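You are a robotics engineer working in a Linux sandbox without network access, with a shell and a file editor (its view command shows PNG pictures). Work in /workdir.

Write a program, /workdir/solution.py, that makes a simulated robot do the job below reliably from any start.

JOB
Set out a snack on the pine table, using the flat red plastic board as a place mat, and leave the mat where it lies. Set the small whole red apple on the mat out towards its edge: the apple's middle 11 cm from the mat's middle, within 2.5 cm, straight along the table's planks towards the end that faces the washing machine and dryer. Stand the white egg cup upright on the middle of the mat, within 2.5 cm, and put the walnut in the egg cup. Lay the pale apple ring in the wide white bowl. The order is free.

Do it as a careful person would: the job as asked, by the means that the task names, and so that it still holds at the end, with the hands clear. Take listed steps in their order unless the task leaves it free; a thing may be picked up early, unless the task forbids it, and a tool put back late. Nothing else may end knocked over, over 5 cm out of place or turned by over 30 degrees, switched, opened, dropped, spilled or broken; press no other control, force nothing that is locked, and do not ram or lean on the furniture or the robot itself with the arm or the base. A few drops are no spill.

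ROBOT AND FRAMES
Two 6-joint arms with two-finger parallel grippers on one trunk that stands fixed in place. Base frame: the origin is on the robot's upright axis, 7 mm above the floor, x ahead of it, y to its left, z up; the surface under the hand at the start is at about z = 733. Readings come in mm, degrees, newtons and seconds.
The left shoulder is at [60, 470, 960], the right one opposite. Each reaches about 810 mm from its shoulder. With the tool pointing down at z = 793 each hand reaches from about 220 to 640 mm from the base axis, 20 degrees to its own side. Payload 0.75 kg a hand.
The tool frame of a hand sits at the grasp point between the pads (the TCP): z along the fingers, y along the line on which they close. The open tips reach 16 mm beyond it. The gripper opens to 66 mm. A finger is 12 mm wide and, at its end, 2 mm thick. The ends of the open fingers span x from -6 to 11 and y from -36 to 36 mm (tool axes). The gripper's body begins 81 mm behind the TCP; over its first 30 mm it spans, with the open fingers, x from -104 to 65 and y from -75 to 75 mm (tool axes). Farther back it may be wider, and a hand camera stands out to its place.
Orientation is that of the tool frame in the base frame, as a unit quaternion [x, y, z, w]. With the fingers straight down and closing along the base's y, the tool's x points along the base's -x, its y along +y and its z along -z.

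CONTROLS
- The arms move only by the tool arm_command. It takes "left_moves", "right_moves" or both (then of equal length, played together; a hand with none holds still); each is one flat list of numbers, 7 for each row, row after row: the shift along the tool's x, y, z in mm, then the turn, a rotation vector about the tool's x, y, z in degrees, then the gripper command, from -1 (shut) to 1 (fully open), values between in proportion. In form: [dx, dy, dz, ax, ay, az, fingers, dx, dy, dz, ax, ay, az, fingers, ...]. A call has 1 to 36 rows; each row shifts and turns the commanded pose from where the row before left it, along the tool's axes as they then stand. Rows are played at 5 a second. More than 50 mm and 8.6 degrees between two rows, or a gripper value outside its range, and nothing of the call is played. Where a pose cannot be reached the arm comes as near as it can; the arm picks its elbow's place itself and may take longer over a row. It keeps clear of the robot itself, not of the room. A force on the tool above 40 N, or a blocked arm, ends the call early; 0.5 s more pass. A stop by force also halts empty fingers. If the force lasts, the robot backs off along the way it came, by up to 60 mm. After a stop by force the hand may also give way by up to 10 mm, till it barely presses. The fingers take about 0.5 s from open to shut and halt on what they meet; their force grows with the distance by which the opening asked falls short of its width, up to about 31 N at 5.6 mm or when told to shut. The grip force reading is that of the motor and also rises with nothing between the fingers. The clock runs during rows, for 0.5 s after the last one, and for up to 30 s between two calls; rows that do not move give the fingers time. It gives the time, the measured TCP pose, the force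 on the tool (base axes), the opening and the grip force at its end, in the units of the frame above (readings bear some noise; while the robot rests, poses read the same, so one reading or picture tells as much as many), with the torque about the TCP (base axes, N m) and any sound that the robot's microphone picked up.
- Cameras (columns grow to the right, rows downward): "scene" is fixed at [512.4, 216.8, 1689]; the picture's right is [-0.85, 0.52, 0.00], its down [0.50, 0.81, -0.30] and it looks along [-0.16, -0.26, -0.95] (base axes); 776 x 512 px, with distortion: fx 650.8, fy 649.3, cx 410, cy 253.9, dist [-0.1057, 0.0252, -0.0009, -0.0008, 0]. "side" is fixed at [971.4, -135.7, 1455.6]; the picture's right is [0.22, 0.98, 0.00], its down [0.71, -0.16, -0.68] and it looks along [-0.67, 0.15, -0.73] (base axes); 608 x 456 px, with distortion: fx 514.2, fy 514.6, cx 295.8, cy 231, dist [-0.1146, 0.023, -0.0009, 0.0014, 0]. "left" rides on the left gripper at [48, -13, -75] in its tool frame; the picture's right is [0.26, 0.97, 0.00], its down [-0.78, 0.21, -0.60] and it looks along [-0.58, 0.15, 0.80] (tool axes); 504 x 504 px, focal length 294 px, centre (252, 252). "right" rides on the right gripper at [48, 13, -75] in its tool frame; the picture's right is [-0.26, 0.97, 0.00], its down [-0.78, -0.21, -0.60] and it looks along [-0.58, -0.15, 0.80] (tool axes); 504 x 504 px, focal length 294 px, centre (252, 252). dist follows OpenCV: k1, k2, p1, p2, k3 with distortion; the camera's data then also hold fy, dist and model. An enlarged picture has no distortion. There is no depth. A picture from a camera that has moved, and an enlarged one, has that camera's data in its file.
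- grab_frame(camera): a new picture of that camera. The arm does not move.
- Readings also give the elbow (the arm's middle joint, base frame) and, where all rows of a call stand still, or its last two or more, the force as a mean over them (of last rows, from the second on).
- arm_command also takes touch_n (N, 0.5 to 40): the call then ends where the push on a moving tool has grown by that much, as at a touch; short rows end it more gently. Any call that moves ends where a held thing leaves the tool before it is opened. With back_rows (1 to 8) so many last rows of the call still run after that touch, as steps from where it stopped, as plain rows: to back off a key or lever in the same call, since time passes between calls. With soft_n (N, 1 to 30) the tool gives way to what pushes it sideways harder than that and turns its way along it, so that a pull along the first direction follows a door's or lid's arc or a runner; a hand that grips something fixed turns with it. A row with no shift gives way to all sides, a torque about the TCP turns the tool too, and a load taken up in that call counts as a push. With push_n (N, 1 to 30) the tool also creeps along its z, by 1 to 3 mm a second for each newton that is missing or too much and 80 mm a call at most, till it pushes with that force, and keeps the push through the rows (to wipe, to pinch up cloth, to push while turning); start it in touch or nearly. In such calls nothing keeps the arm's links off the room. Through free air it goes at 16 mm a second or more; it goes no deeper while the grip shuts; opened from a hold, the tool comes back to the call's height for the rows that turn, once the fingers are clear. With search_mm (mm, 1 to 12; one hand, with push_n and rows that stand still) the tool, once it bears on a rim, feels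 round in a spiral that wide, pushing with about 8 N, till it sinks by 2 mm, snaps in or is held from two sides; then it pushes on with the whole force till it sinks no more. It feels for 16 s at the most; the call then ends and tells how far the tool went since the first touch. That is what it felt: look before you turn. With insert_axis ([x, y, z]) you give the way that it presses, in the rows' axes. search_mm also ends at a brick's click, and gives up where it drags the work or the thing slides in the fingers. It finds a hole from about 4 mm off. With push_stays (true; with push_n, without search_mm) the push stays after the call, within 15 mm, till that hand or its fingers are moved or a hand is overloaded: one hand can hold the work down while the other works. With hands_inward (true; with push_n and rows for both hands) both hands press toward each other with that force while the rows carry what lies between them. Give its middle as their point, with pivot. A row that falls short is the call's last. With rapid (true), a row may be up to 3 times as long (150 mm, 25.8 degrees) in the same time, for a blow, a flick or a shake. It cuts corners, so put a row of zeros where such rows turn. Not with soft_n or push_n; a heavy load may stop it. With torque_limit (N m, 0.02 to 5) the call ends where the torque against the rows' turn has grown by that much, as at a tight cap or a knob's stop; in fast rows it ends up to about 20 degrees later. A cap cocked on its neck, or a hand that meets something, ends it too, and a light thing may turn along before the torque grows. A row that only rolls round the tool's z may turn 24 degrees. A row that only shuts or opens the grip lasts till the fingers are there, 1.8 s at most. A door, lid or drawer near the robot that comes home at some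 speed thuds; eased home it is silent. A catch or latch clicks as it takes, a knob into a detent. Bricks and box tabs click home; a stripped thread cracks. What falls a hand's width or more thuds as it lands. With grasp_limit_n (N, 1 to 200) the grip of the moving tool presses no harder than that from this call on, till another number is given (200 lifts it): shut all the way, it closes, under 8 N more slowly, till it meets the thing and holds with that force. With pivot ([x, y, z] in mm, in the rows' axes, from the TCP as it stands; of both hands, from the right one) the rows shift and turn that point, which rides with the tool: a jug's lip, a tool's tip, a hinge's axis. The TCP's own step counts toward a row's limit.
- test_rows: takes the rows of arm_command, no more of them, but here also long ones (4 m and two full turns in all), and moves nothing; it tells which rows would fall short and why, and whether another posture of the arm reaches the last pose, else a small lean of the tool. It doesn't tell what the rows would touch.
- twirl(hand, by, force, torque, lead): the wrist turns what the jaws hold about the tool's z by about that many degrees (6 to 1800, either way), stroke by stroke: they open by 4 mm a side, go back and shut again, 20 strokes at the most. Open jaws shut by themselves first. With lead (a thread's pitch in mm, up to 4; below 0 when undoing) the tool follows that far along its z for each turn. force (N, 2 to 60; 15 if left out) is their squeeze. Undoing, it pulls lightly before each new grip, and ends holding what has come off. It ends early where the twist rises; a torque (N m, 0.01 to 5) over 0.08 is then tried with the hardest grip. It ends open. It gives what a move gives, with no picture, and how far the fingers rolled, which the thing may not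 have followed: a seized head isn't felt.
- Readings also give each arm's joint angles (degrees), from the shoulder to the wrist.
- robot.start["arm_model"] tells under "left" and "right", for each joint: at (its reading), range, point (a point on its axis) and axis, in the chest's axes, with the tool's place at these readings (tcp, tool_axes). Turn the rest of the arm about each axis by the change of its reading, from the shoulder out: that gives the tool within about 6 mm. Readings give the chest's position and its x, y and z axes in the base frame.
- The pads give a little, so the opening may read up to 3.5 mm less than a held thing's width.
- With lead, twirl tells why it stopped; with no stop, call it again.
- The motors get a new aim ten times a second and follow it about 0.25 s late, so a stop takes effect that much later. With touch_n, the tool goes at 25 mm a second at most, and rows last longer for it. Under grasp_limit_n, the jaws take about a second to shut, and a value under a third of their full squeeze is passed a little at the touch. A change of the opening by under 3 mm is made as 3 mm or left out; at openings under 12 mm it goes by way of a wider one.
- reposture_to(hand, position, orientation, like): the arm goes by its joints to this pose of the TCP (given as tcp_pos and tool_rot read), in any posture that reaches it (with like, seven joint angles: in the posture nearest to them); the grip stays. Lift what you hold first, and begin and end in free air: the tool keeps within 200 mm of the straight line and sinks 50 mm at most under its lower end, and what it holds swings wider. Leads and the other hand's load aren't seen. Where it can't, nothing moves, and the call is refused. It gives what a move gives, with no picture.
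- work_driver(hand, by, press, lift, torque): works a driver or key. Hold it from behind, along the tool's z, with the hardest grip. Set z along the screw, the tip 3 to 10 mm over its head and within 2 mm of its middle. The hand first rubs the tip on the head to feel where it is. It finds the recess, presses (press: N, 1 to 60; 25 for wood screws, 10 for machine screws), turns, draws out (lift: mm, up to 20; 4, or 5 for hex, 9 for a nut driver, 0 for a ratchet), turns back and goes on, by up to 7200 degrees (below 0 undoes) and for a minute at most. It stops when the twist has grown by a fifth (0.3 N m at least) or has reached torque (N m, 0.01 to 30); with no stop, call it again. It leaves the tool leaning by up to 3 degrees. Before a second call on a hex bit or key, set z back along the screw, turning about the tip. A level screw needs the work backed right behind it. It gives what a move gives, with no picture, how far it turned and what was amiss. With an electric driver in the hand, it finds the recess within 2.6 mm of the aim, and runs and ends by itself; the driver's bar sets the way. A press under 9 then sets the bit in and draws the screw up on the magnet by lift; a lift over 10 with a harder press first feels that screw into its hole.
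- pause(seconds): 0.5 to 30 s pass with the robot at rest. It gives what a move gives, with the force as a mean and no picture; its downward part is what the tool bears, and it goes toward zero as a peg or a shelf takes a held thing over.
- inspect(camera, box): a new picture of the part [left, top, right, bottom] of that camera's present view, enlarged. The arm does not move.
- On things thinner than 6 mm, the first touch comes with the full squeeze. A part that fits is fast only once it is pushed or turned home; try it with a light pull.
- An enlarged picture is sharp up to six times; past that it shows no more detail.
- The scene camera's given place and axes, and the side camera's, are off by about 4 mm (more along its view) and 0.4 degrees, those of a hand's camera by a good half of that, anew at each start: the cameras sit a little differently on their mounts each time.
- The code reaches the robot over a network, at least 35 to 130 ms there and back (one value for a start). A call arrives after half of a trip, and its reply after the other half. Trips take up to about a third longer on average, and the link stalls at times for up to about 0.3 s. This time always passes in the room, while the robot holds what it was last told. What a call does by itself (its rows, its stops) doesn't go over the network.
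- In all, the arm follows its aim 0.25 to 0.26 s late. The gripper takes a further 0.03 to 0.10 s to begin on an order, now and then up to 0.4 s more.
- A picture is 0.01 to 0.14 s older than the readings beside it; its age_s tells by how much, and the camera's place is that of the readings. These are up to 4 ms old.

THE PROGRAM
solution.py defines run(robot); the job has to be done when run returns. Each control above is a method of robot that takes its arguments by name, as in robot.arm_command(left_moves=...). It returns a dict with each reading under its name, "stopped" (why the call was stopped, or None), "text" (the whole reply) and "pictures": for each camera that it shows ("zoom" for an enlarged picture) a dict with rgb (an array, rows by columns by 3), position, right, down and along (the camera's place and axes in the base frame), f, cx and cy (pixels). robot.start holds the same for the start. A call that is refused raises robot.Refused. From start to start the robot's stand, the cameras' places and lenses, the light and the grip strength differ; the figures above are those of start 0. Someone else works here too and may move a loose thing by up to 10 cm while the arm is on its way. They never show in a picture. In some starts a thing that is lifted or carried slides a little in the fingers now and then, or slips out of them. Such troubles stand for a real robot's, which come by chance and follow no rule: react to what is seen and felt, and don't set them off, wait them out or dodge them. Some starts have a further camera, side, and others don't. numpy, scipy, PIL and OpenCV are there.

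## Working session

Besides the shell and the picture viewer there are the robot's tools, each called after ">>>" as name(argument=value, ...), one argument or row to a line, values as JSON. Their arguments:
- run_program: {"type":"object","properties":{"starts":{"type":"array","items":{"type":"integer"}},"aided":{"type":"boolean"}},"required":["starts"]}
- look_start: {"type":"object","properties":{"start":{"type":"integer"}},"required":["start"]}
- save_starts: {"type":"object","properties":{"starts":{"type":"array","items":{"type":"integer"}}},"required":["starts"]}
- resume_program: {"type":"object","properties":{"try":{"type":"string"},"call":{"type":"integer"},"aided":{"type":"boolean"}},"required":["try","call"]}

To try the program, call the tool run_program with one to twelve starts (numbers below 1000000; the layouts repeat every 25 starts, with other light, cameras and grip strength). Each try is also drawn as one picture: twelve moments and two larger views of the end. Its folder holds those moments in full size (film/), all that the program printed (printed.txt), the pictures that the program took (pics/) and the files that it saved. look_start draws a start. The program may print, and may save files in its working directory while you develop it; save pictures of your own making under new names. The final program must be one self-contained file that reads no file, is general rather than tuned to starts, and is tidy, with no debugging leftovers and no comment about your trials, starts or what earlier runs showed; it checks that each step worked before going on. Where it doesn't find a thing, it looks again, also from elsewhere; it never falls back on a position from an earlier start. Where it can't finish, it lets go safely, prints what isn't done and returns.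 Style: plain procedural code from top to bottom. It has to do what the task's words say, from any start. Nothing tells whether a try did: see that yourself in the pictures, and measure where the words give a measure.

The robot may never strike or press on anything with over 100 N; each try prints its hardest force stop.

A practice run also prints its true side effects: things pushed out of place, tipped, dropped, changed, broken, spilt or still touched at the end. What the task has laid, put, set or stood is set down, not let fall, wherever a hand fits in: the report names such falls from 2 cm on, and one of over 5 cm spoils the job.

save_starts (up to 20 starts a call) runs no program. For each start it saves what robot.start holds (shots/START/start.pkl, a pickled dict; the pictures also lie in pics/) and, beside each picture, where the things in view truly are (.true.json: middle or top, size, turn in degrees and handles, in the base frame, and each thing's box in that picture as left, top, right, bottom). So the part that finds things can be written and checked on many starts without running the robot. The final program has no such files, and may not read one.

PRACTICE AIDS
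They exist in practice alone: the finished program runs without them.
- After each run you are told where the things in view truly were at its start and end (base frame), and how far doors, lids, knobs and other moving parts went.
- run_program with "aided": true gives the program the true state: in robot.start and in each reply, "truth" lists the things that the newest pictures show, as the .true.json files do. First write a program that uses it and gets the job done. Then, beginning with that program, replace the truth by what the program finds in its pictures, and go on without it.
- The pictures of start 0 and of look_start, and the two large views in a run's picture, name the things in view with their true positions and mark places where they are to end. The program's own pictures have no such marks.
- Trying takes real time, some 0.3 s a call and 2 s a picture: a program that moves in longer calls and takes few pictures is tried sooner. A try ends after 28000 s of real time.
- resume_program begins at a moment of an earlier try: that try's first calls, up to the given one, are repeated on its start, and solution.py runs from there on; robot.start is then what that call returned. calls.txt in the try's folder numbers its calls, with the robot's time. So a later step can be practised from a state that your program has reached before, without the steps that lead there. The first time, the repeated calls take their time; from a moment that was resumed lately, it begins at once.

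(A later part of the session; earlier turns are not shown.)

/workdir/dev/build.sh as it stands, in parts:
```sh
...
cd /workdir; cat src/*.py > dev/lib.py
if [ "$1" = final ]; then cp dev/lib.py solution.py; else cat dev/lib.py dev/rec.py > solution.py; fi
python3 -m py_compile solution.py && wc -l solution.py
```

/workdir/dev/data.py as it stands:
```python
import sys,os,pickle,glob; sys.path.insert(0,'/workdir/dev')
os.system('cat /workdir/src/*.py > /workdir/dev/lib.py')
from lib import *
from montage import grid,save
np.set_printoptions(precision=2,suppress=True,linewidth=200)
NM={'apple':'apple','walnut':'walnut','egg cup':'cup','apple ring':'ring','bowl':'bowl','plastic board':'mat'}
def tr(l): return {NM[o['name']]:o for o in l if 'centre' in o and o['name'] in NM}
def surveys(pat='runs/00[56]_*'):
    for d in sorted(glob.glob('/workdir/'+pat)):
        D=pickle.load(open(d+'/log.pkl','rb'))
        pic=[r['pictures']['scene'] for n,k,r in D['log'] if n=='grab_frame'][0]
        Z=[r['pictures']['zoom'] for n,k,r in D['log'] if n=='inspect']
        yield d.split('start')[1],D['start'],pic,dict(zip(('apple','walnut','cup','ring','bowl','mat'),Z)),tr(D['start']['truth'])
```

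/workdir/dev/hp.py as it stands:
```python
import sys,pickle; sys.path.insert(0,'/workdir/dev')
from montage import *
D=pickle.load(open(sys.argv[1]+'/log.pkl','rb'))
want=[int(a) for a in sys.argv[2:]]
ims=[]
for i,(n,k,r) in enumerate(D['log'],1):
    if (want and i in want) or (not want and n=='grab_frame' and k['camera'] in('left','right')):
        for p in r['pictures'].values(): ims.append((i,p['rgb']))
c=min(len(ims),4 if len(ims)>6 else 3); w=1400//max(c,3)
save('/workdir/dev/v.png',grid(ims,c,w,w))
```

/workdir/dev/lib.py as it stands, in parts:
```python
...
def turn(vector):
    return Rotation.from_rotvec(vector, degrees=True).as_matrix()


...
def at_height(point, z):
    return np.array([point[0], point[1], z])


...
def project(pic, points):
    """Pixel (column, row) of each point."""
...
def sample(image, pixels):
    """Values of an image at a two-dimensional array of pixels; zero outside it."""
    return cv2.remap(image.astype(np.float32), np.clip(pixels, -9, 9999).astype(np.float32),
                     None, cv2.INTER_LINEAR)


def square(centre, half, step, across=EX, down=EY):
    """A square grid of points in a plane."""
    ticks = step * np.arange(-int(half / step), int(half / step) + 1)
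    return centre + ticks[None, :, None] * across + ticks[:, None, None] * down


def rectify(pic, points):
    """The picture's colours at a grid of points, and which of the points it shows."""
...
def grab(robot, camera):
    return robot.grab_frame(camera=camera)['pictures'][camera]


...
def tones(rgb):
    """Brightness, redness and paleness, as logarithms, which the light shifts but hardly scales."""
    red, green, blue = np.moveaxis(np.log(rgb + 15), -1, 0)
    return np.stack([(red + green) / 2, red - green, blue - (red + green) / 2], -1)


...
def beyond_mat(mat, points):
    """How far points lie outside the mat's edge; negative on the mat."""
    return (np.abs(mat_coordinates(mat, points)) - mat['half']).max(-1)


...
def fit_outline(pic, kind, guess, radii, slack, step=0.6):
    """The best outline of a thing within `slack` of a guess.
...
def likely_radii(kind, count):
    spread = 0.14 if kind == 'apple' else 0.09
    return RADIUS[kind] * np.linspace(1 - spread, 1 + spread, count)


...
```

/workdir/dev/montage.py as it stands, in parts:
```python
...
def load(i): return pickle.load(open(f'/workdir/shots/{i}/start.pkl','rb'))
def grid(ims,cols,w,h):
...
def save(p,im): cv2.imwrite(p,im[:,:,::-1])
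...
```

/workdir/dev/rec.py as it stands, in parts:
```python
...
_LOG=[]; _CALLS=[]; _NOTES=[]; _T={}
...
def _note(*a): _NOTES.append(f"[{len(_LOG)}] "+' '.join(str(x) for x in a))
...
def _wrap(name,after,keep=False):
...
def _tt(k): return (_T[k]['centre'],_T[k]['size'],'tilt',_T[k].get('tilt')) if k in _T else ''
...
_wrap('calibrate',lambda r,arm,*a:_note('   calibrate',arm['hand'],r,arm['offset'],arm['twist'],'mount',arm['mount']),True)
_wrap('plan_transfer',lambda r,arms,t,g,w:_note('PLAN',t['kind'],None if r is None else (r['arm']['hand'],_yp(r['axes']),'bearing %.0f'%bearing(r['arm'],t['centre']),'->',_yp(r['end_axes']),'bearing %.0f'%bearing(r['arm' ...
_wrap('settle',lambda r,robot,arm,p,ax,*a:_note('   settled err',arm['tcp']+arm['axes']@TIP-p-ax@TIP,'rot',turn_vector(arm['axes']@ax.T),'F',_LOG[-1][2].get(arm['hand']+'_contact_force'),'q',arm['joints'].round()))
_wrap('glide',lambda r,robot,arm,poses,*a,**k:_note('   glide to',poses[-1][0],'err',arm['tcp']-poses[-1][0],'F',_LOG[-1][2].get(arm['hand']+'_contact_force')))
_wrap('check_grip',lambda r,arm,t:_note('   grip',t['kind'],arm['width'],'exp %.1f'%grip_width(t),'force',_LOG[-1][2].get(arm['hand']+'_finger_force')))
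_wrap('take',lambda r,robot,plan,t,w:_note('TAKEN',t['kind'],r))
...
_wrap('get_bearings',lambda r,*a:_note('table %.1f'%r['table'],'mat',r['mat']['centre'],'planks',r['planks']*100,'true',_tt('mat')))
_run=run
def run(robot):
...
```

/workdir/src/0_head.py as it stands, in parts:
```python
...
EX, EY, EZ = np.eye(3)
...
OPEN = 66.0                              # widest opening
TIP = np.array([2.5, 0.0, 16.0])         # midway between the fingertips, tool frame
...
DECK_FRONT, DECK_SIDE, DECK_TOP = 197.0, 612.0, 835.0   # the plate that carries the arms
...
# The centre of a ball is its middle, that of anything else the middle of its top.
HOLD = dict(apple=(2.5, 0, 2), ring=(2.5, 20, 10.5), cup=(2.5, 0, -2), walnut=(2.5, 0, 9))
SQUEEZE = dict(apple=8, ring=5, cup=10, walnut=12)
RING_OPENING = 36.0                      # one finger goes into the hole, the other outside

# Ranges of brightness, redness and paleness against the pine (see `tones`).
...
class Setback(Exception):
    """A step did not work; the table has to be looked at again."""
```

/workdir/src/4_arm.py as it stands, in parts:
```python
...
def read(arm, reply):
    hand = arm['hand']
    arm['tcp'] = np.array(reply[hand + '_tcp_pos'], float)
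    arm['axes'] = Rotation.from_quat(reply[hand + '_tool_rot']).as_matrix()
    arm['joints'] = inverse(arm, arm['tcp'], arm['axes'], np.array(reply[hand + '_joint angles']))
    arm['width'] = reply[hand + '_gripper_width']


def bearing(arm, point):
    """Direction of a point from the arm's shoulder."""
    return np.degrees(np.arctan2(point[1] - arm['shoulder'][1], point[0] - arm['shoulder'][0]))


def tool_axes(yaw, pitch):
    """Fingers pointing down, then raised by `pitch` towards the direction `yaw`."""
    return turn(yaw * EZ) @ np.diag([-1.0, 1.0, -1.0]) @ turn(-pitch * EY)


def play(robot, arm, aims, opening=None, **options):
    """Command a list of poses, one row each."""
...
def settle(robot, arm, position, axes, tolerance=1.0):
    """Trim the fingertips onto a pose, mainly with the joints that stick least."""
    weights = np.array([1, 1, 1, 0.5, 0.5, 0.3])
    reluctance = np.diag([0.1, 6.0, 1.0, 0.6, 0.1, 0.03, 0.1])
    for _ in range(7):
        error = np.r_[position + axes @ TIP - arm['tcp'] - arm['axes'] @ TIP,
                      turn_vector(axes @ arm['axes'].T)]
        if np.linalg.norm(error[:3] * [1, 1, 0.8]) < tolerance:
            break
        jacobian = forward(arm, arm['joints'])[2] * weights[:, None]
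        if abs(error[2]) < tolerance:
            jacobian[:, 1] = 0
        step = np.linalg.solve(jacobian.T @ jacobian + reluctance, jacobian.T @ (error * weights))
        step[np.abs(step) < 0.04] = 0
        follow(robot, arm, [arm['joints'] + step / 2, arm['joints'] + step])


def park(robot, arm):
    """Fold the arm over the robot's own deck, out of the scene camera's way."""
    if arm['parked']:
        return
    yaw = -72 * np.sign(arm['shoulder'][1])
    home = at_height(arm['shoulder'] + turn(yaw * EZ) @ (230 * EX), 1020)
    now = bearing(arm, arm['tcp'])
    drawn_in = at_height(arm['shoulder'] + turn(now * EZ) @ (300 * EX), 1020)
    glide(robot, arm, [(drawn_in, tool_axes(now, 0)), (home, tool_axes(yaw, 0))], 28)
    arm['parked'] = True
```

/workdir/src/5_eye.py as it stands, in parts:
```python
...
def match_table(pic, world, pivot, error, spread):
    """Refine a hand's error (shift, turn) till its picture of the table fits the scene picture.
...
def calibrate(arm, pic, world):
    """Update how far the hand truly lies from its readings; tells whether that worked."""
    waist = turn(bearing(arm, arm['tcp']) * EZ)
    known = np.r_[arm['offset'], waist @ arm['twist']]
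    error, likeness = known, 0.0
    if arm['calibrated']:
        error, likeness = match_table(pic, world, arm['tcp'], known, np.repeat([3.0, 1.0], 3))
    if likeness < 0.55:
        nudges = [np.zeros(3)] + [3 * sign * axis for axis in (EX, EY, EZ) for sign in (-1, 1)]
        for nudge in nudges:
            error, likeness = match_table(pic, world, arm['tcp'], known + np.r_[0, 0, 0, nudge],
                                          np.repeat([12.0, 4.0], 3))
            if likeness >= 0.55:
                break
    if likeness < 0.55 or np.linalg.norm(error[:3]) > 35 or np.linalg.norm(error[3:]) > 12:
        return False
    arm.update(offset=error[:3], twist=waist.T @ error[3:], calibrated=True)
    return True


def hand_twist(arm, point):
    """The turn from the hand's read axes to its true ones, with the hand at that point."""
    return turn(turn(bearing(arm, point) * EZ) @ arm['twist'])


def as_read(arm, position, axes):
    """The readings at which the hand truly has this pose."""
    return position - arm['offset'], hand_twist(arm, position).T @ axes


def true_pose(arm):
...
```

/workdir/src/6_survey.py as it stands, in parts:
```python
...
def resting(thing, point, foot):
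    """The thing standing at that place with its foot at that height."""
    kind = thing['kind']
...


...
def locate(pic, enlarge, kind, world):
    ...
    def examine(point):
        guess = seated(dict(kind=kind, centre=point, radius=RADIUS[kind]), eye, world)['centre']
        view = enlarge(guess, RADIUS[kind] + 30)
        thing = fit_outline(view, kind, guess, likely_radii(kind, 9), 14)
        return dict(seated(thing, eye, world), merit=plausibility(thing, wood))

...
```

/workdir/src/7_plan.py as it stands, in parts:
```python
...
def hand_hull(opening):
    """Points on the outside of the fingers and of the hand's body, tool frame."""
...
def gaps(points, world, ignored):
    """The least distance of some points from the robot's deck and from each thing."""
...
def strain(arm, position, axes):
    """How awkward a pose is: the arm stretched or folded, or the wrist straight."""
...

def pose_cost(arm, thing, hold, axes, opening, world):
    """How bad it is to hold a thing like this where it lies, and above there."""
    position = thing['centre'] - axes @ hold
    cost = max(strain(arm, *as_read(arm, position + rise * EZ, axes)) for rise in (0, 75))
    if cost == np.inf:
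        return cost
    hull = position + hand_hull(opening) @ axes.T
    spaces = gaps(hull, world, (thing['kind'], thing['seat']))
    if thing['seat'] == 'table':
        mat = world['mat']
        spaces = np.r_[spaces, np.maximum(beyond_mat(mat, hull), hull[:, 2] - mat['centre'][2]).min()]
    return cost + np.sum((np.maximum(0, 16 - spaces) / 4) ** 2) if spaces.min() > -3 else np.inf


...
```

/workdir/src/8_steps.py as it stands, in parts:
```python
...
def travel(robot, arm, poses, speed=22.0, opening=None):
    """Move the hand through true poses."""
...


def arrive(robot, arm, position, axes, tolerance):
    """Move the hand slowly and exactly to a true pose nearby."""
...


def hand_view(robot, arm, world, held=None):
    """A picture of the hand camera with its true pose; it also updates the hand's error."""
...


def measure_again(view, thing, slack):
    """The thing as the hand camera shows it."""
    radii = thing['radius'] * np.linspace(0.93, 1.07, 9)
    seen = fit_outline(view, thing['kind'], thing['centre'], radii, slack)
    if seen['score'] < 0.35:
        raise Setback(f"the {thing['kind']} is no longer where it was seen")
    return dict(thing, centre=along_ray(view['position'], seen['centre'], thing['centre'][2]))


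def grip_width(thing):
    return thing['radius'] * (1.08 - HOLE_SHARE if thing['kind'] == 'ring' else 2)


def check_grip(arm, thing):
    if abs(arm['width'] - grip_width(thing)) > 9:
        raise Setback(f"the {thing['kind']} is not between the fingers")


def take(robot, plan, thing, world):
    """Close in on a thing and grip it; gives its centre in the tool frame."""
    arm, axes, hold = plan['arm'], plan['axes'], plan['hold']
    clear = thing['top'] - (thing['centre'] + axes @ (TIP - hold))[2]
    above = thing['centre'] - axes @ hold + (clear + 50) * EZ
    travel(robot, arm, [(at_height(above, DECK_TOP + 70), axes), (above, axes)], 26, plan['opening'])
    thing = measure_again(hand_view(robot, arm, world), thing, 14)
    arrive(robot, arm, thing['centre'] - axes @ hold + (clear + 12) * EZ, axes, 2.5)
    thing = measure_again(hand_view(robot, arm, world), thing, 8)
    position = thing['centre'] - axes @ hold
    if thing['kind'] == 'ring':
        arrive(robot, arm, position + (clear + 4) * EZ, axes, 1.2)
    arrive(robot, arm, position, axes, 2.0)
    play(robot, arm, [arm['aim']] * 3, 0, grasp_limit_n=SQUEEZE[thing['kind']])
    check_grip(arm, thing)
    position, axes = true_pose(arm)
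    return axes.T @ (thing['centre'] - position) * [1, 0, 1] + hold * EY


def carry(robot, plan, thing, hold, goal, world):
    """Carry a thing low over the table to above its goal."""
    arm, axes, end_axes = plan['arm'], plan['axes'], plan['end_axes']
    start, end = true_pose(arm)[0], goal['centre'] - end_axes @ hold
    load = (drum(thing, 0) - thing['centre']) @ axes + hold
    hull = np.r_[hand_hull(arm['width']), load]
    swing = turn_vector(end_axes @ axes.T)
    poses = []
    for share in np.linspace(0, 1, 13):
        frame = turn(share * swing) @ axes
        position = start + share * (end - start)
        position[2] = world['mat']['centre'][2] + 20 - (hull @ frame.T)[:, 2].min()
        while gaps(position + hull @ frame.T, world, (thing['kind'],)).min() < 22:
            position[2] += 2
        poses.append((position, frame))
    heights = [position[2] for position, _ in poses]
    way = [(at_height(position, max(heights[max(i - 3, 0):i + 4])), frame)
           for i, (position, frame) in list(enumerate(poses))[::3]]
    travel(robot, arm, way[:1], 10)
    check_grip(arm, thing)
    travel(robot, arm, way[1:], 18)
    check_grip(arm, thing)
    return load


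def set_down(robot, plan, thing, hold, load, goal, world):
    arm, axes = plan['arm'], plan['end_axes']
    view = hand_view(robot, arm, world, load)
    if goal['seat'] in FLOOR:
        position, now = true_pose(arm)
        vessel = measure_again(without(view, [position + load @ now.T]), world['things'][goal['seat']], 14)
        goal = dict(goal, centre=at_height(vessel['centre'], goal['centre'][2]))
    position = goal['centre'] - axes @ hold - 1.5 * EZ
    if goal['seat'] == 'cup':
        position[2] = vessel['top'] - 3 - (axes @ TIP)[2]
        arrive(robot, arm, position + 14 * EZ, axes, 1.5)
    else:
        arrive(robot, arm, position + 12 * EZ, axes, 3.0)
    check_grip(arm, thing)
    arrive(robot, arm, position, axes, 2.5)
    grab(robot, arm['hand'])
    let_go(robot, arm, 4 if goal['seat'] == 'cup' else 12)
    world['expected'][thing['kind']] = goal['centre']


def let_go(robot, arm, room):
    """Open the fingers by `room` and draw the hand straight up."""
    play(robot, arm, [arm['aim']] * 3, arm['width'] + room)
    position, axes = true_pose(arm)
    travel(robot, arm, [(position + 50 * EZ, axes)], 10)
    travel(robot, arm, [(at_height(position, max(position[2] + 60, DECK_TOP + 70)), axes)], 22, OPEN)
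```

View /workdir/dev/v.png

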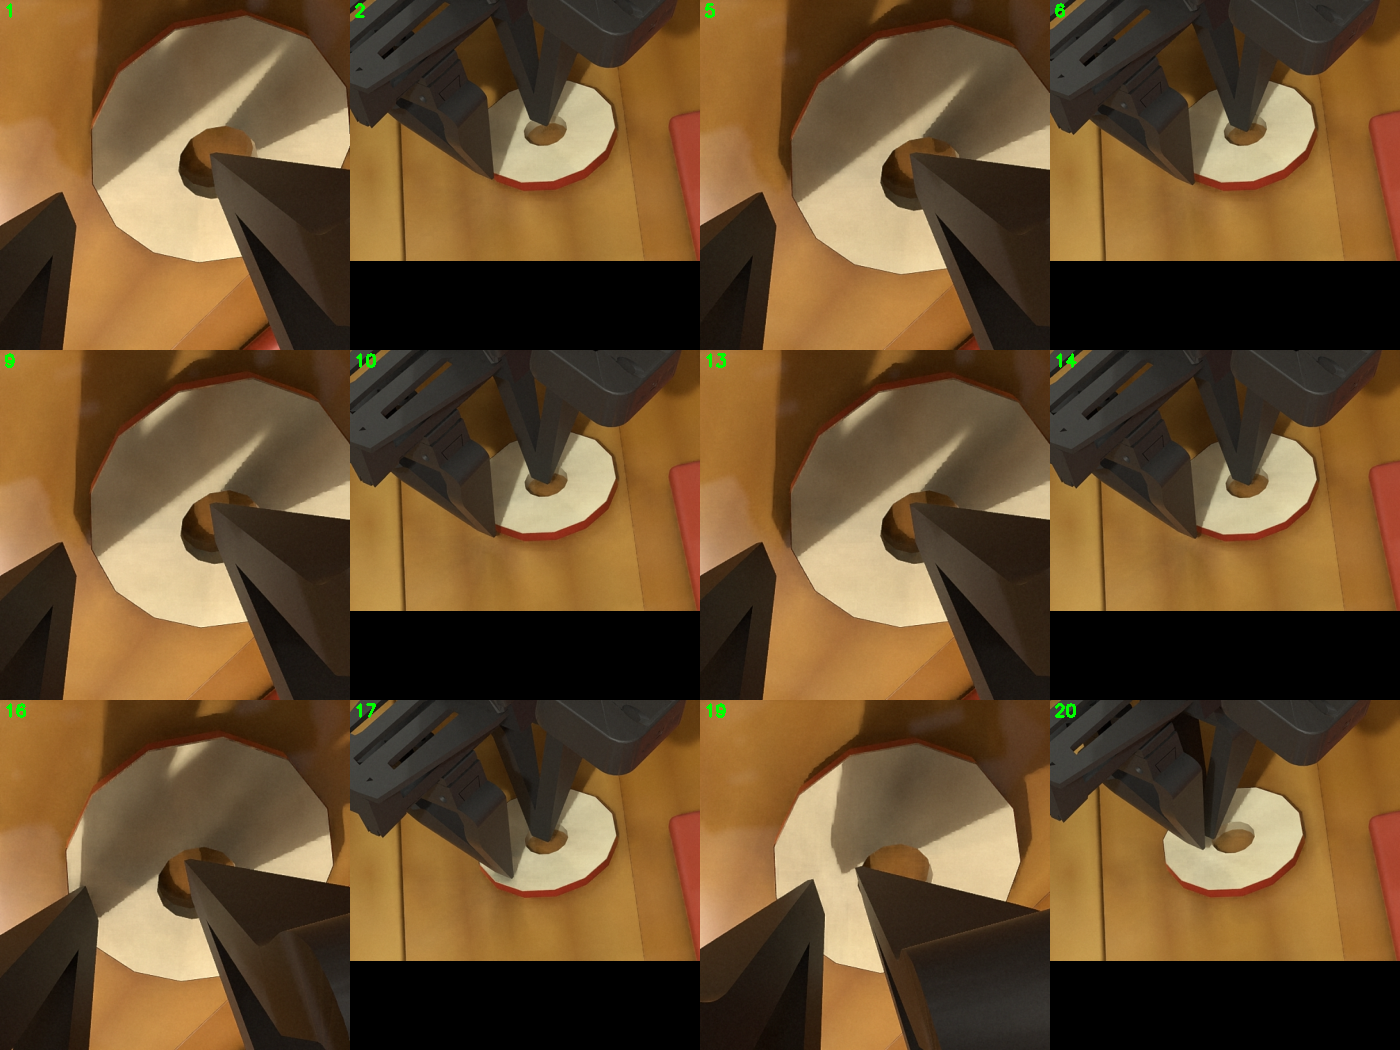

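```bash
cd /workdir && python3 - <<'E'
import sys,pickle,json,glob; sys.path.insert(0,'/workdir/dev')
from data import *
for n,s,pic,Z,T in surveys(): print(n,T['ring']['size'],T['ring']['yaw'],T['cup']['size'],T['walnut']['size'],T['bowl']['size'],T['mat']['size'])
D=pickle.load(open('runs/007_start0/log.pkl','rb'))
ims=[]
for name,i,a in D['calls']:
    if name=='fit_outline' and a[1]=='ring' and i in (30,34,37):
        f=fit_outline(*a)
        pts=square(f['centre'],40,.2,EY*-1,EX*-1)
        rgb,sh=rectify(a[0],pts); ims.append((i,rgb.astype(np.uint8)))
        ang=np.radians(np.arange(0,360,3)); rr=np.arange(26,37,.1)
        P=f['centre']+rr[None,:,None]*np.stack([np.cos(ang),np.sin(ang),0*ang],-1)[:,None]
        c=sample(a[0]['rgb'],project(a[0],P)); t=tones(c)[...,2]
        e=rr[np.gradient(cv2.GaussianBlur(t,(15,1),3),axis=1).argmin(1)]
        if i!=37:
            print(i,e.round(1)[::2])
            Q=e[:,None]*np.c_[np.cos(ang),np.sin(ang)]
            print([ (d,round(float(np.ptp(Q@[np.cos(np.radians(d)),np.sin(np.radians(d))])),1)) for d in range(0,180,6)])
save('dev/v.png',grid(ims,3,400,400))
E
```

```text
1 [64.0, 61.0, 6.0] -91.0 [50.0, 50.0, 62.0] [39.0, 35.0, 33.0] [150.0, 146.0, 47.0] [330.0, 260.0, 12.0]
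10 [64.0, 61.0, 6.0] -94.0 [50.0, 50.0, 62.0] [39.0, 35.0, 33.0] [150.0, 146.0, 47.0] [330.0, 260.0, 12.0]
11 [64.0, 61.0, 6.0] -89.0 [50.0, 50.0, 62.0] [39.0, 35.0, 33.0] [150.0, 146.0, 47.0] [330.0, 260.0, 12.0]
12 [64.0, 61.0, 6.0] -96.0 [50.0, 50.0, 62.0] [39.0, 35.0, 33.0] [150.0, 146.0, 47.0] [330.0, 260.0, 12.0]
13 [64.0, 61.0, 6.0] -84.0 [50.0, 50.0, 62.0] [39.0, 35.0, 33.0] [150.0, 146.0, 47.0] [330.0, 260.0, 12.0]
14 [64.0, 61.0, 6.0] -88.0 [50.0, 50.0, 62.0] [39.0, 35.0, 33.0] [150.0, 146.0, 47.0] [330.0, 260.0, 12.0]
29 [64.0, 61.0, 6.0] -92.0 [50.0, 50.0, 62.0] [39.0, 35.0, 33.0] [150.0, 146.0, 47.0] [330.0, 260.0, 12.0]
3 [64.0, 61.0, 6.0] -83.0 [50.0, 50.0, 62.0] [39.0, 35.0, 33.0] [150.0, 146.0, 47.0] [330.0, 260.0, 12.0]
5 [64.0, 61.0, 6.0] -94.0 [50.0, 50.0, 62.0] [39.0, 35.0, 33.0] [150.0, 146.0, 47.0] [330.0, 260.0, 12.0]
6 [64.0, 61.0, 6.0] -88.0 [50.0, 50.0, 62.0] [39.0, 35.0, 33.0] [150.0, 146.0, 47.0] [330.0, 260.0, 12.0]
7 [64.0, 61.0, 6.0] -88.0 [50.0, 50.0, 62.0] [39.0, 35.0, 33.0] [150.0, 146.0, 47.0] [330.0, 260.0, 12.0]
8 [64.0, 61.0, 6.0] -84.0 [50.0, 50.0, 62.0] [39.0, 35.0, 33.0] [150.0, 146.0, 47.0] [330.0, 260.0, 12.0]
25 [64.0, 61.0, 6.0] -87.0 [50.0, 50.0, 62.0] [39.0, 35.0, 33.0] [150.0, 146.0, 47.0] [330.0, 260.0, 12.0]
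34 [64.0, 61.0, 6.0] -95.0 [50.0, 50.0, 62.0] [39.0, 35.0, 33.0] [150.0, 146.0, 47.0] [330.0, 260.0, 12.0]
39 [64.0, 61.0, 6.0] -88.0 [50.0, 50.0, 62.0] [39.0, 35.0, 33.0] [150.0, 146.0, 47.0] [330.0, 260.0, 12.0]
30 [31.5 31.5 31.  31.  31.2 31.5 31.  30.9 31.  31.5 31.1 30.9 30.9 31.4 31.3 31.  31.  31.4 31.7 31.3 31.2 31.4 31.9 31.5 31.3 31.4 31.9 31.7 31.4 31.4 31.8 31.9 31.5 31.5 31.7 32.1 31.6 31.5 31.6
 32.1 31.6 31.3 31.5 31.9 31.6 31.3 31.2 31.6 31.7 31.2 31.1 31.4 31.7 31.1 30.9 31.1 31.5 31.3 31.1 31.1]
[(0, 63.8), (6, 63.8), (12, 63.1), (18, 62.7), (24, 63.4), (30, 63.6), (36, 63.3), (42, 62.4), (48, 63.3), (54, 63.6), (60, 63.3), (66, 62.5), (72, 63.0), (78, 63.5), (84, 63.4), (90, 62.7), (96, 62.8), (102, 63.5), (108, 63.7), (114, 63.1), (120, 62.5), (126, 63.3), (132, 63.6), (138, 63.3), (144, 62.4), (150, 63.1), (156, 63.6), (162, 63.6), (168, 62.9), (174, 63.1)]
34 [31.3 31.3 31.1 30.9 31.4 31.8 31.4 31.2 31.4 31.9 33.5 32.6 33.4 27.2 31.8 31.5 31.5 31.9 31.9 31.5 31.5 31.8 32.2 31.6 31.3 31.5 31.9 31.5 31.2 31.3 31.7 31.7 31.3 31.2 31.5 31.7 31.2 31.1 31.3
 31.8 31.2 31.1 31.1 31.6 31.2 30.9 31.  31.4 31.1 30.7 30.7 31.  31.2 30.8 30.6 30.8 31.4 31.  30.7 30.9]
[(0, 63.5), (6, 63.5), (12, 62.8), (18, 62.6), (24, 63.4), (30, 63.6), (36, 63.2), (42, 63.9), (48, 65.5), (54, 66.5), (60, 66.7), (66, 66.2), (72, 66.1), (78, 65.5), (84, 64.5), (90, 63.0), (96, 63.0), (102, 63.6), (108, 63.5), (114, 62.8), (120, 62.5), (126, 63.2), (132, 63.4), (138, 63.1), (144, 62.2), (150, 63.0), (156, 63.3), (162, 63.0), (168, 62.3), (174, 62.8)]
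```

View /workdir/dev/v.png

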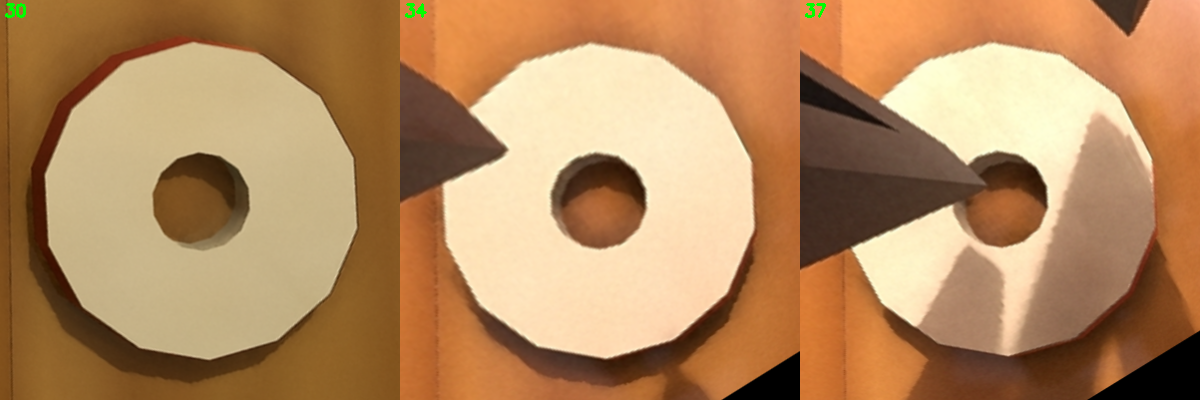

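```bash
cd /workdir
grep match runs/007_start0/notes.txt | awk '{print}' | cut -c1-70 | awk 'p!=$1{print} {p=$1}'
python3 - <<'E'
p='src/0_head.py'; s=open(p).read()
s=s.replace("ring=(2.5, 20, 10.5), cup=(2.5, 0, -2), walnut=(2.5, 0, 9))","ring=(2.5, 0, 10), cup=(2.5, 0, -2), walnut=(2.5, 0, 10.5))")
s=s.replace("ring=5, cup=10","ring=6, cup=10")
s=s.replace("RING_OPENING = 36.0                      # one finger goes into the hole, the other outside\n","RING_TILT = 9.0                          # of the hand, while its first finger goes down\n")
open(p,'w').write(s)
p='src/4_arm.py'; s=open(p).read()
s=s.replace("""    arm['width'] = reply[hand + '_gripper_width']
""","""    arm['width'] = reply[hand + '_gripper_width']
    arm['support'] = reply[hand + '_contact_force'][2]
""")
s=s.replace("for _ in range(7):\n        error = np.r_[position + axes @ TIP","for _ in range(4):\n        error = np.r_[position + axes @ TIP")
s=s.replace("""def park(""",'''def touch_down(robot, arm, depth):
    """Sink in small steps till something bears the hand, or by `depth` at most."""
    lowest, free = arm['tcp'][2] - depth, arm['support']
    lag = 0.0
    while arm['tcp'][2] > lowest and lag < 7:
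        before = arm['tcp'][2]
        position, axes = arm['aim']
        play(robot, arm, [(position - 1.5 * EZ, axes)] * 2)
        sunk = before - arm['tcp'][2]
        lag = max(0.0, lag + 1.5 - sunk)
        if sunk > 1.0:
            free, lag = arm['support'], 0.0
        elif lag > 2.0 and arm['support'] > free + 2.5:
            break


def park(''')
open(p,'w').write(s)
p='src/5_eye.py'; s=open(p).read()
a=s.index("    error, likeness = known, 0.0\n"); b=s.index("    if likeness < 0.55 or np.linalg")
s=s[:a]+"""    spread, nudges = np.repeat([3.0, 1.0], 3), [np.zeros(3)]
    if not arm['calibrated']:
        spread, nudges = 4 * spread, nudges + list(3 * np.eye(3)) + list(-3 * np.eye(3))
    for nudge in nudges:
        error, likeness = match_table(pic, world, arm['tcp'], known + np.r_[0, 0, 0, nudge], spread)
        if likeness > 0.55 and np.all(np.abs(error - known) < 3 * spread):
            arm.update(offset=error[:3], twist=waist.T @ error[3:], calibrated=True)
            return True
    return False
"""+s[s.index("\n\ndef hand_twist"):]
open(p,'w').write(s)
p='src/6_survey.py'; s=open(p).read()
s=s.replace("likely_radii(kind, 9), 14)","likely_radii(kind, 17), 14)")
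open(p,'w').write(s)
p='src/7_plan.py'; s=open(p).read()
a=s.index("def pose_cost")
s=s[:a]+'''def opening_for(thing):
    return min(OPEN, 2 * thing['radius'] + 22)


def pose_cost(arm, thing, axes, world):
    """How bad it is to hold a thing like this where it lies, and above there."""
    position = thing['centre'] - axes @ HOLD[thing['kind']]
    cost = max(strain(arm, *as_read(arm, position + rise * EZ, axes)) for rise in (0, 75))
    if cost == np.inf:
        return cost
    hull = position + hand_hull(opening_for(thing)) @ axes.T
    spaces = gaps(hull, world, (thing['kind'], thing['seat']))
    if thing['seat'] == 'table':
        mat = world['mat']
        spaces = np.r_[spaces, np.maximum(beyond_mat(mat, hull), hull[:, 2] - mat['centre'][2]).min()]
    return cost + np.sum((np.maximum(0, 16 - spaces) / 4) ** 2) if spaces.min() > -3 else np.inf


def best_poses(arm, thing, world, long_axis):
    """For each pitch of the fingers, the cost and the axes of the best pose at a thing."""
    poses = {}
    for pitch in range(-20, 51, 5):
        for offset in range(-90, 91, 10):
            axes = tool_axes(bearing(arm, thing['centre']) + offset, pitch)
            cost = (pose_cost(arm, thing, axes, world) + (offset / 35) ** 2 + (pitch / 20) ** 2
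                    + 60 * (axes[:, 1] @ long_axis) ** 2)
            if cost < poses.get(pitch, (np.inf,))[0]:
                poses[pitch] = (cost, axes)
    return poses


def plan_transfer(arms, thing, goal, world):
    """The best hand and tool axes for taking a thing and for setting it down, or None."""
    tilt_allowed = dict(apple=0, cup=0, ring=30, walnut=60)[thing['kind']]
    best, least = None, np.inf
    for arm in arms:
        ends = best_poses(arm, goal, world, np.zeros(3))
        for pitch, (cost, axes) in best_poses(arm, thing, world, thing['long_axis']).items():
            for end_pitch, (end_cost, end_axes) in ends.items():
                tilt = abs(end_pitch - pitch)
                total = cost + end_cost + 8 * (tilt / (tilt_allowed + 1)) ** 2
                if tilt <= tilt_allowed and total < least:
                    best, least = dict(arm=arm, axes=axes, end_axes=end_axes), total
    return best


'''
open(p,'w').write(s)
p='src/8_steps.py'; s=open(p).read()
a=s.index("def measure_again"); b=s.index("def carry")
s=s[:a]+'''def measure_again(view, thing, slack):
    """The thing as the hand camera shows it; its size there tells part of its distance."""
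    kind, eye = thing['kind'], view['position']
    radii = thing['radius'] * np.linspace(0.92, 1.1, 19)
    seen = fit_outline(view, kind, thing['centre'], radii, slack)
    if seen['score'] < 0.33:
        raise Setback(f'the {kind} is no longer where it was seen')
    trust = 0.0 if kind == 'walnut' else 0.5
    shift = eye + (seen['centre'] - eye) * (thing['radius'] / seen['radius']) ** trust - thing['centre']
    return resting(thing, thing['centre'] + shift, thing['foot'] + shift[2])


def check_grip(arm, thing):
    if not -10 < arm['width'] - 2 * thing['radius'] < 7:
        raise Setback(f"the {thing['kind']} is not between the fingers")


def straddle(robot, arm, ring, axes, world):
    """Get the fingers down round the ring, which is nearly as wide as they open.

    One tip goes down beside it and nudges it along; then the other swings down beyond it.
    """
    side = min((-1, 1), key=lambda s: pose_cost(arm, ring, axes @ turn(s * RING_TILT * EX), world))
    tilted, tip = axes @ turn(side * RING_TILT * EX), TIP + side * OPEN / 2 * EY
    inward = -side * axes[:, 1]
    beside = ring['centre'] - (ring['radius'] + 6) * inward
    travel(robot, arm, [(beside + 12 * EZ - tilted @ tip, tilted)], 8)
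    arrive(robot, arm, beside - tilted @ tip, tilted, 2.5)
    touch_down(robot, arm, 14)
    grab(robot, arm['hand'])
    position, now = true_pose(arm)
    planted = position + now @ tip
    travel(robot, arm, [(planted + 12 * inward - tilted @ tip, tilted)], 3)
    grab(robot, arm['hand'])
    travel(robot, arm, [(planted + 16 * inward - axes @ tip, axes)], 1.5)
    grab(robot, arm['hand'])
    touch_down(robot, arm, 6)
    grab(robot, arm['hand'])


def take(robot, plan, thing, world):
    """Close in on a thing and grip it; gives its centre in the tool frame."""
    arm, axes, hold = plan['arm'], plan['axes'], np.array(HOLD[thing['kind']])
    clear = thing['top'] - (thing['centre'] + axes @ (TIP - hold))[2]
    above = thing['centre'] - axes @ hold + (clear + 45) * EZ
    travel(robot, arm, [(at_height(above, DECK_TOP + 70), axes), (above, axes)], 26,
           opening_for(thing))
    seen = measure_again(hand_view(robot, arm, world), thing, 14)
    arrive(robot, arm, seen['centre'] - axes @ hold + (clear + 15) * EZ, axes, 3.5)
    seen = measure_again(hand_view(robot, arm, world), seen, 8)
    if thing['kind'] == 'ring':
        straddle(robot, arm, seen, axes, world)
    else:
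        arrive(robot, arm, seen['centre'] - axes @ hold, axes, 2.2)
    play(robot, arm, [arm['aim']] * 3, 0, grasp_limit_n=SQUEEZE[thing['kind']])
    check_grip(arm, thing)
    position, axes = true_pose(arm)
    return axes.T @ (seen['centre'] - position) * [1, 0, 1]


'''+s[b:]
a=s.index("    position = goal['centre'] - axes @ hold - 1.5 * EZ")
s=s[:a]+'''    position = goal['centre'] - axes @ hold
    if goal['seat'] == 'cup':
        position[2] = vessel['top'] + 3 - (axes @ TIP)[2]
        arrive(robot, arm, position + 14 * EZ, axes, 1.5)
        arrive(robot, arm, position, axes, 2.5)
    else:
        travel(robot, arm, [(position + 7 * EZ, axes)], 8)
        touch_down(robot, arm, true_pose(arm)[0][2] - position[2] + 6)
    check_grip(arm, thing)
    grab(robot, arm['hand'])
    let_go(robot, arm)
    world['expected'][thing['kind']] = goal['centre']


def let_go(robot, arm):
    """Open the fingers and draw the hand straight up."""
    for _ in range(4):
        play(robot, arm, [arm['aim']] * 4, arm['width'] + 12)
        if arm['width'] > arm['opening'] - 4:
            break
        play(robot, arm, [arm['aim']] * 3, 0)
        position, axes = true_pose(arm)
        travel(robot, arm, [(position + 5 * EZ, axes)], 3)
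    position, axes = true_pose(arm)
    travel(robot, arm, [(position + 50 * EZ, axes)], 10)
    travel(robot, arm, [(at_height(position, max(position[2] + 60, DECK_TOP + 70)), axes)], 22, OPEN)


'''
open(p,'w').write(s)
p='dev/rec.py'; s=open(p).read()
s=s.replace(",r['hold'],round(r.get('cost',0),1))",")").replace("grip_width(t)","(2*t['radius'])")
s=s.replace("_run=run","""def _td(r,robot,arm,d):
    h=arm['hand']; out=[]
    for n,k,x in _LOG[::-1]:
        if n!='arm_command': continue
        out.append('%.1f/%.1f'%(x[h+'_tcp_pos'][2],x[h+'_contact_force'][2]))
        if len(k[h+'_moves'])!=14: break
    p,ax=true_pose(arm)
    _note('   touch','depth %.1f'%d,' '.join(out[::-1]),'tips z',[round(float((p+ax@(TIP+s*arm['width']/2*EY))[2]),1) for s in(-1,1)])
_wrap('touch_down',_td)
_wrap('measure_again',lambda r,v,t,s:_note('   again',t['kind'],r['centre']-t['centre'],'foot %.1f'%r['foot'],'true',_tt(t['kind'])))
_run=run""")
open(p,'w').write(s)
E
dev/build.sh
```

```text
[3]       match 0.76 [ 7.8 -0.7  2.7  1.3 -3.7 -2.2]
[11]       match 0.47 [ 7.2  0.6  0.2 -0.  -0.4  2.9]
[13]       match 0.36 [ 6.7  0.9  0.7  0.5 -0.4  2.8]
[18]       match 0.55 [ 7.3  2.1  3.6  1.  -1.   2.9]
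[34]       match 0.78 [ 5.7  3.6  2.1  1.  -0.5  3.1]
[37]       match 0.68 [ 5.   4.4  2.4  1.  -0.4  3.3]
[60]       match 0.62 [ 6.7 -3.8  1.1  1.6 -2.8 -3.5]
[62]       match 0.62 [ 6.4 -5.3  1.6  1.6 -2.7 -3.9]
[68]       match 0.45 [ 5.6 -3.   1.2  1.  -3.  -3.6]
[84]       match 0.82 [ 5.9 -2.7  1.1  1.4 -3.  -4.2]
[86]       match 0.77 [ 5.3 -3.1  1.5  1.4 -2.9 -4.6]
[92]       match 0.51 [ 4.6 -1.4  1.2  1.3 -2.9 -3.8]
1065 solution.py
```

>>> run_program(
  starts=[0],
  aided=true,
)

```text
start 0: the program ran to its end; ended at 187 s after 129 calls; force stops 0; side effects: none; picture: runs/009_start0/film.png
truly, at the start (base frame, mm): apple middle [410.0, -207.0, 755.0], turned -87.0 degrees; plastic board middle [418.0, 4.0, 739.0], turned -87.0 degrees; egg cup middle [436.0, 235.0, 764.0], turned -87.0 degrees; walnut middle [296.0, 227.0, 749.0], turned -87.0 degrees; egg cup top [436.0, 235.0, 764.0], turned -87.0 degrees; apple ring middle [290.0, -224.0, 736.0], turned -87.0 degrees; white bowl top [561.0, -229.0, 740.0], turned -87.0 degrees; bowl middle [561.0, -229.0, 756.0], turned -87.0 degrees
truly, at the end (base frame, mm): apple middle [525.0, 10.0, 767.0], turned -99.0 degrees; plastic board middle [418.0, 4.0, 739.0], turned -87.0 degrees; egg cup middle [414.0, 8.0, 776.0], turned -107.0 degrees; walnut middle [414.0, 8.0, 792.0], turned -64.0 degrees; egg cup top [414.0, 8.0, 776.0], turned -107.0 degrees; apple ring middle [562.0, -227.0, 743.0], turned -110.0 degrees; white bowl top [561.0, -229.0, 740.0], turned -87.0 degrees
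```

```bash
cd /workdir && grep -v "match\|glide\|locate" runs/009_start0/notes.txt | sed -n '11,200p' | grep -v "d \[0. 0. 0.\]" | cut -c1-190; tail -12 runs/009_start0/notes.txt | grep locate; python3 dev/hp.py runs/009_start0
```

```text
[9] PLAN apple ('right', 'yaw 67 pitch 40', 'bearing 37', '->', 'yaw 55 pitch 40', 'bearing 45') goal [532.4   7.8 770.2]
[11]    calibrate right False [8.1 1.6 2.5] [ 0.3 -1.   2.7] mount [-0.9 -0.  -0.5]
[11]    fit apple sc 0.51 r 23.6/23.4 bulge -0.07 at [ 415.  -205.6  758.2] d [3.8 4.9 4.8] tone [5.01, 0.64, -0.92]
[11]    again apple [3.3 4.2 5.9] foot 742.3 true ([410.0, -207.0, 755.0], [48.0, 48.0, 44.0], 'tilt', 0)
[12]    settled err [-1.   0.9 -0.7] rot [ 0.1  0.5 -0. ] F [-6.7, -5.0, 6.0] q [  28.   22.    0.  124.   87.   22. -116.]
[13]    calibrate right False [8.1 1.6 2.5] [ 0.3 -1.   2.7] mount [-0.9 -0.  -0.5]
[13]    fit apple sc 0.52 r 23.6/23.4 bulge 0.02 at [ 418.3 -201.4  764. ] d [ 1.  -1.4 -0.7] tone [4.71, 0.66, -0.93]
[13]    again apple [ 0.6 -2.1  0.1] foot 742.4 true ([410.0, -207.0, 755.0], [48.0, 48.0, 44.0], 'tilt', 0)
[14]    settled err [0.2 1.4 0.1] rot [0.1 0.3 0.1] F [-6.9, -2.3, 6.3] q [  27.   30.    0.  124.  105.   23. -136.]
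[15]    grip apple 44.6 exp 46.3 force 5.8
[15] TAKEN apple [4.2 0.  1.3]
[16]    grip apple 44.6 exp 46.3 force 6.1
[17]    grip apple 44.6 exp 46.3 force 6.5
[18]    calibrate right True [7.2 2.3 3.6] [-0.1 -1.4  2.9] mount [-0.9 -0.  -0.5]
[25]    touch depth 14.6 778.9/6.8 777.1/6.4 775.5/5.3 774.6/6.8 774.6/6.3 774.6/7.0 774.5/9.3 tips z [764.2, 764.3]
[25]    grip apple 44.6 exp 46.3 force 6.7
[29] SET DOWN apple ([525.0, 10.0, 767.0], [48.0, 48.0, 44.0], 'tilt', 0)
[35]    fit apple sc 0.76 r 23.6/24.0 bulge 0.14 at [532.4   8.  770.9] d [-2.5  2.8 -0.7] tone [4.84, 0.52, -1.08]
[36] PLAN ring ('right', 'yaw 47 pitch 5', 'bearing 47', '->', 'yaw 26 pitch 10', 'bearing 26') goal [ 565.4 -225.1  749.4]
[38]    calibrate right True [5.3 3.9 2.6] [ 0.3 -1.   3.2] mount [-0.9 -0.  -0.5]
[38]    fit ring sc 0.84 r 31.3/31.7 bulge -0.01 at [ 296.9 -219.7  742.4] d [-0.6 -0.6  0. ] tone [5.52, 0.15, -0.25]
[38]    again ring [-0.6 -0.6  0. ] foot 736.4 true ([290.0, -224.0, 736.0], [64.0, 61.0, 6.0], 'tilt', 0)
[40]    settled err [ 1.9  1.9 -0.4] rot [ 0.1 -0.  -0.1] F [-7.4, -7.6, 4.9] q [ 47.  21.   0. 126.  -1.  30.   5.]
[41]    calibrate right True [5.  4.4 3.2] [ 0.3 -0.9  3.2] mount [-0.9 -0.  -0.5]
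[41]    again ring [0. 0. 0.] foot 736.4 true ([290.0, -224.0, 736.0], [64.0, 61.0, 6.0], 'tilt', 0)
[43]    settled err [0.9 1.4 1.1] rot [ 0.2  0.3 -0.1] F [-6.9, -4.2, 6.5] q [ 40.  22.   0. 126.  19.  29. -20.]
[50]    touch depth 14.0 761.5/6.5 761.5/7.0 759.4/7.2 758.5/7.1 755.8/6.7 754.4/6.9 754.0/8.7 753.9/13.1 tips z [735.8, 746.4]
[58]    touch depth 6.0 750.5/3.8 749.5/5.7 748.9/7.2 748.9/12.4 tips z [735.7, 736.2]
[60]    grip ring 60.7 exp 62.7 force 5.0
[60] TAKEN ring [ 5.2 -0.   8.9]
[61]    grip ring 60.7 exp 62.7 force 5.0
[62]    grip ring 60.7 exp 62.7 force 4.8
[63]    calibrate right True [4.7 3.3 3.3] [ 0.  -0.7  3. ] mount [-0.9 -0.  -0.5]
[63]    fit bowl sc 0.62 r 73.3/75.6 bulge 0.10 at [ 565.4 -225.1  782.4] d [ 0.  -1.2  0. ] tone [5.48, 0.13, -0.08]
[63]    again bowl [ 0.6 -1.1 -1.1] foot 735.4 true ([561.0, -229.0, 756.0], [150.0, 146.0, 47.0], 'tilt', 0)
[70]    touch depth 13.3 763.1/4.9 760.4/4.9 759.7/4.2 758.5/5.3 757.6/5.6 756.8/6.3 756.7/9.4 tips z [743.7, 744.0]
[70]    grip ring 60.7 exp 62.7 force 4.2
[74] SET DOWN ring ([562.0, -227.0, 743.0], [64.0, 61.0, 6.0], 'tilt', 0)
[77]    fit bowl sc 0.80 r 74.8/74.0 bulge 0.10 at [ 565.4 -225.1  782.4] d [-0.6  0.   0. ] tone [5.29, 0.05, -0.1]
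[79]    fit ring sc 0.73 r 31.3/31.0 bulge 0.00 at [ 566.  -226.2  749.4] d [0.6 2.4 0. ] tone [5.44, 0.07, -0.28]
[81] PLAN cup ('left', 'yaw -32 pitch 20', 'bearing -32', '->', 'yaw -52 pitch 20', 'bearing -52') goal [424.2   7.  810.4]
[83]    calibrate left True [ 6.5 -3.8  1.2] [ 2.9 -1.5 -3.5] mount [ 0.7 -0.2 -0.5]
[83]    fit cup sc 0.75 r 24.5/25.0 bulge -0.33 at [441.5 235.1 798.4] d [2.4 1.2 0. ] tone [4.34, 0.05, -0.17]
[83]    again cup [ 2.7  1.1 -0.6] foot 735.9 true ([436.0, 235.0, 764.0], [50.0, 50.0, 62.0], 'tilt', 0)
[84]    settled err [-1.8  2.  -1.3] rot [0.4 0.4 0.2] F [1.3, -0.1, 6.4] q [ 30.  21.   0. 112.   4.  29.   0.]
[85]    calibrate left True [ 6.4 -5.2  2. ] [ 2.8 -1.5 -3.9] mount [ 0.7 -0.2 -0.5]
[85]    fit cup sc 0.71 r 24.7/25.0 bulge -0.29 at [444.2 236.2 797.9] d [ 0.6 -0.6  0. ] tone [4.36, 0.05, -0.17]
[85]    again cup [ 0.6 -0.6  0. ] foot 735.9 true ([436.0, 235.0, 764.0], [50.0, 50.0, 62.0], 'tilt', 0)
[86]    settled err [-0.7 -0.2 -0.3] rot [-0.1  0.3  0.1] F [2.0, 0.1, 6.3] q [ 30.  25.   0. 113.   5.  24.  -1.]
[87]    grip cup 47.5 exp 49.4 force 8.5
[87] TAKEN cup [ 1.5  0.  -2.7]
[88]    grip cup 47.5 exp 49.4 force 8.5
[89]    grip cup 47.5 exp 49.4 force 8.9
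[90]    calibrate left False [ 6.4 -5.2  2. ] [ 2.8 -1.5 -3.9] mount [ 0.7 -0.2 -0.5]
[95]    touch depth 11.6 812.1/4.4 810.8/5.2 808.7/4.5 808.2/4.7 808.2/7.3 tips z [794.2, 794.4]
[95]    grip cup 47.5 exp 49.4 force 8.0
[99] SET DOWN cup ([414.0, 9.0, 776.0], [50.0, 50.0, 62.0], 'tilt', 0)
[102]    fit bowl sc 0.80 r 74.8/74.0 bulge 0.10 at [ 564.8 -225.1  782.4] d [0.6 0.6 0. ] tone [5.29, 0.05, -0.1]
[103]    fit cup sc 0.79 r 24.7/25.0 bulge -0.18 at [424.2   7.  810.4] d [-4.8  3.6  0. ] tone [4.52, 0.08, -0.18]
[106] PLAN walnut ('left', 'yaw -75 pitch 5', 'bearing -45', '->', 'yaw -52 pitch 15', 'bearing -52') goal [419.4  10.6 794.5]
[108]    calibrate left True [ 5.8 -3.1  1.3] [ 3.2 -1.  -4.2] mount [ 0.7 -0.2 -0.5]
[108]    fit walnut sc 0.53 r 17.8/16.4 bulge 0.00 at [303.4 226.  751.5] d [-0.3  1.8 -0.6] tone [4.52, 0.29, -0.72]
[108]    again walnut [-0.3  1.8 -0.6] foot 735.8 true ([296.0, 227.0, 749.0], [39.0, 35.0, 33.0], 'tilt', 0)
[109]    settled err [-2.5  1.2 -0.5] rot [ 0.2  0.6 -0.1] F [-0.4, -1.4, 6.8] q [ 42.  16.   0. 126.  10.  35. -37.]
[110]    calibrate left True [ 5.4 -3.2  1.8] [ 3.2 -1.  -4.5] mount [ 0.7 -0.2 -0.5]
[110]    fit walnut sc 0.48 r 17.8/16.4 bulge 0.05 at [303.1 227.8 750.8] d [ 0.3 -0.5  0.3] tone [4.31, 0.3, -0.72]
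[110]    again walnut [ 0.3 -0.5  0.3] foot 736.1 true ([296.0, 227.0, 749.0], [39.0, 35.0, 33.0], 'tilt', 0)
[112]    settled err [-0.2  0.5 -0.4] rot [-0.5 -0.4 -0.1] F [2.5, -2.7, 5.2] q [ 42.  22.   0. 127.  12.  28. -39.]
[113]    grip walnut 33.1 exp 32.4 force 12.3
[113] TAKEN walnut [ 1.8  0.  10.1]
[114]    grip walnut 33.1 exp 32.4 force 12.1
[115]    grip walnut 33.1 exp 32.4 force 11.9
[116]    calibrate left False [ 5.4 -3.2  1.8] [ 3.2 -1.  -4.5] mount [ 0.7 -0.2 -0.5]
[116]    fit cup sc 0.69 r 25.2/25.0 bulge -0.21 at [419.4  10.6 810.4] d [ 3.  -0.6  0. ] tone [4.32, 0.05, -0.18]
[116]    again cup [ 2.5 -0.2  1.1] foot 749.6 true ([414.0, 9.0, 776.0], [50.0, 50.0, 62.0], 'tilt', 0)
[117]    settled err [-0.2  1.1  0.6] rot [0.1 0.2 0.2] F [1.2, -2.8, 5.6] q [51. 43.  0. 67.  3. 56.  3.]
[118]    settled err [-0.4  0.5 -0.9] rot [0.4 0.2 0.1] F [0.2, 0.5, 5.7] q [51. 44.  0. 68.  2. 55.  3.]
[118]    grip walnut 33.1 exp 32.4 force 12.0
[122] SET DOWN walnut ([414.0, 8.0, 792.0], [39.0, 35.0, 33.0], 'tilt', 0)
[125]    fit bowl sc 0.81 r 74.8/74.0 bulge 0.10 at [ 565.4 -224.5  782.4] d [-0.6 -0.6  0. ] tone [5.29, 0.05, -0.1]
[126]    fit cup sc 0.81 r 24.7/25.0 bulge 0.62 at [419.4  10.6 810.4] d [ 0.  -1.2  0. ] tone [4.39, 0.22, -0.46]
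[129]    fit walnut sc 0.72 r 19.0/17.8 bulge 0.50 at [422.1  10.8 795.9] d [-3.3 -0.8  0.5] tone [4.57, 0.28, -0.65]
[129] cpu 19
[125] locate bowl (([ 564.8, -225.1,  782.4]), 'r 74.8 sc 0.81 merit 0.81', 'table') true ([561.0, -229.0, 756.0], [150.0, 146.0, 47.0], 'tilt', 0)
[126] locate cup (([419.4,   9.4, 810.4]), 'r 24.7 sc 0.81 merit 0.81', 'mat') true ([414.0, 8.0, 776.0], [50.0, 50.0, 62.0], 'tilt', 0)
[127] locate ring (([ 566.6, -223.8,  749.4]), 'r 31.3 sc 0.74 merit 0.74', 'bowl') true ([562.0, -227.0, 743.0], [64.0, 61.0, 6.0], 'tilt', 0)
[128] locate apple (([529.8,  10.8, 770.6]), 'r 23.6 sc 0.76 merit 0.76', 'mat') true ([525.0, 10.0, 767.0], [48.0, 48.0, 44.0], 'tilt', 0)
[129] locate walnut (([418.8,  10.1, 797.1]), 'r 19.0 sc 0.72 merit 0.72', 'cup') true ([414.0, 8.0, 792.0], [39.0, 35.0, 33.0], 'tilt', 0)
```

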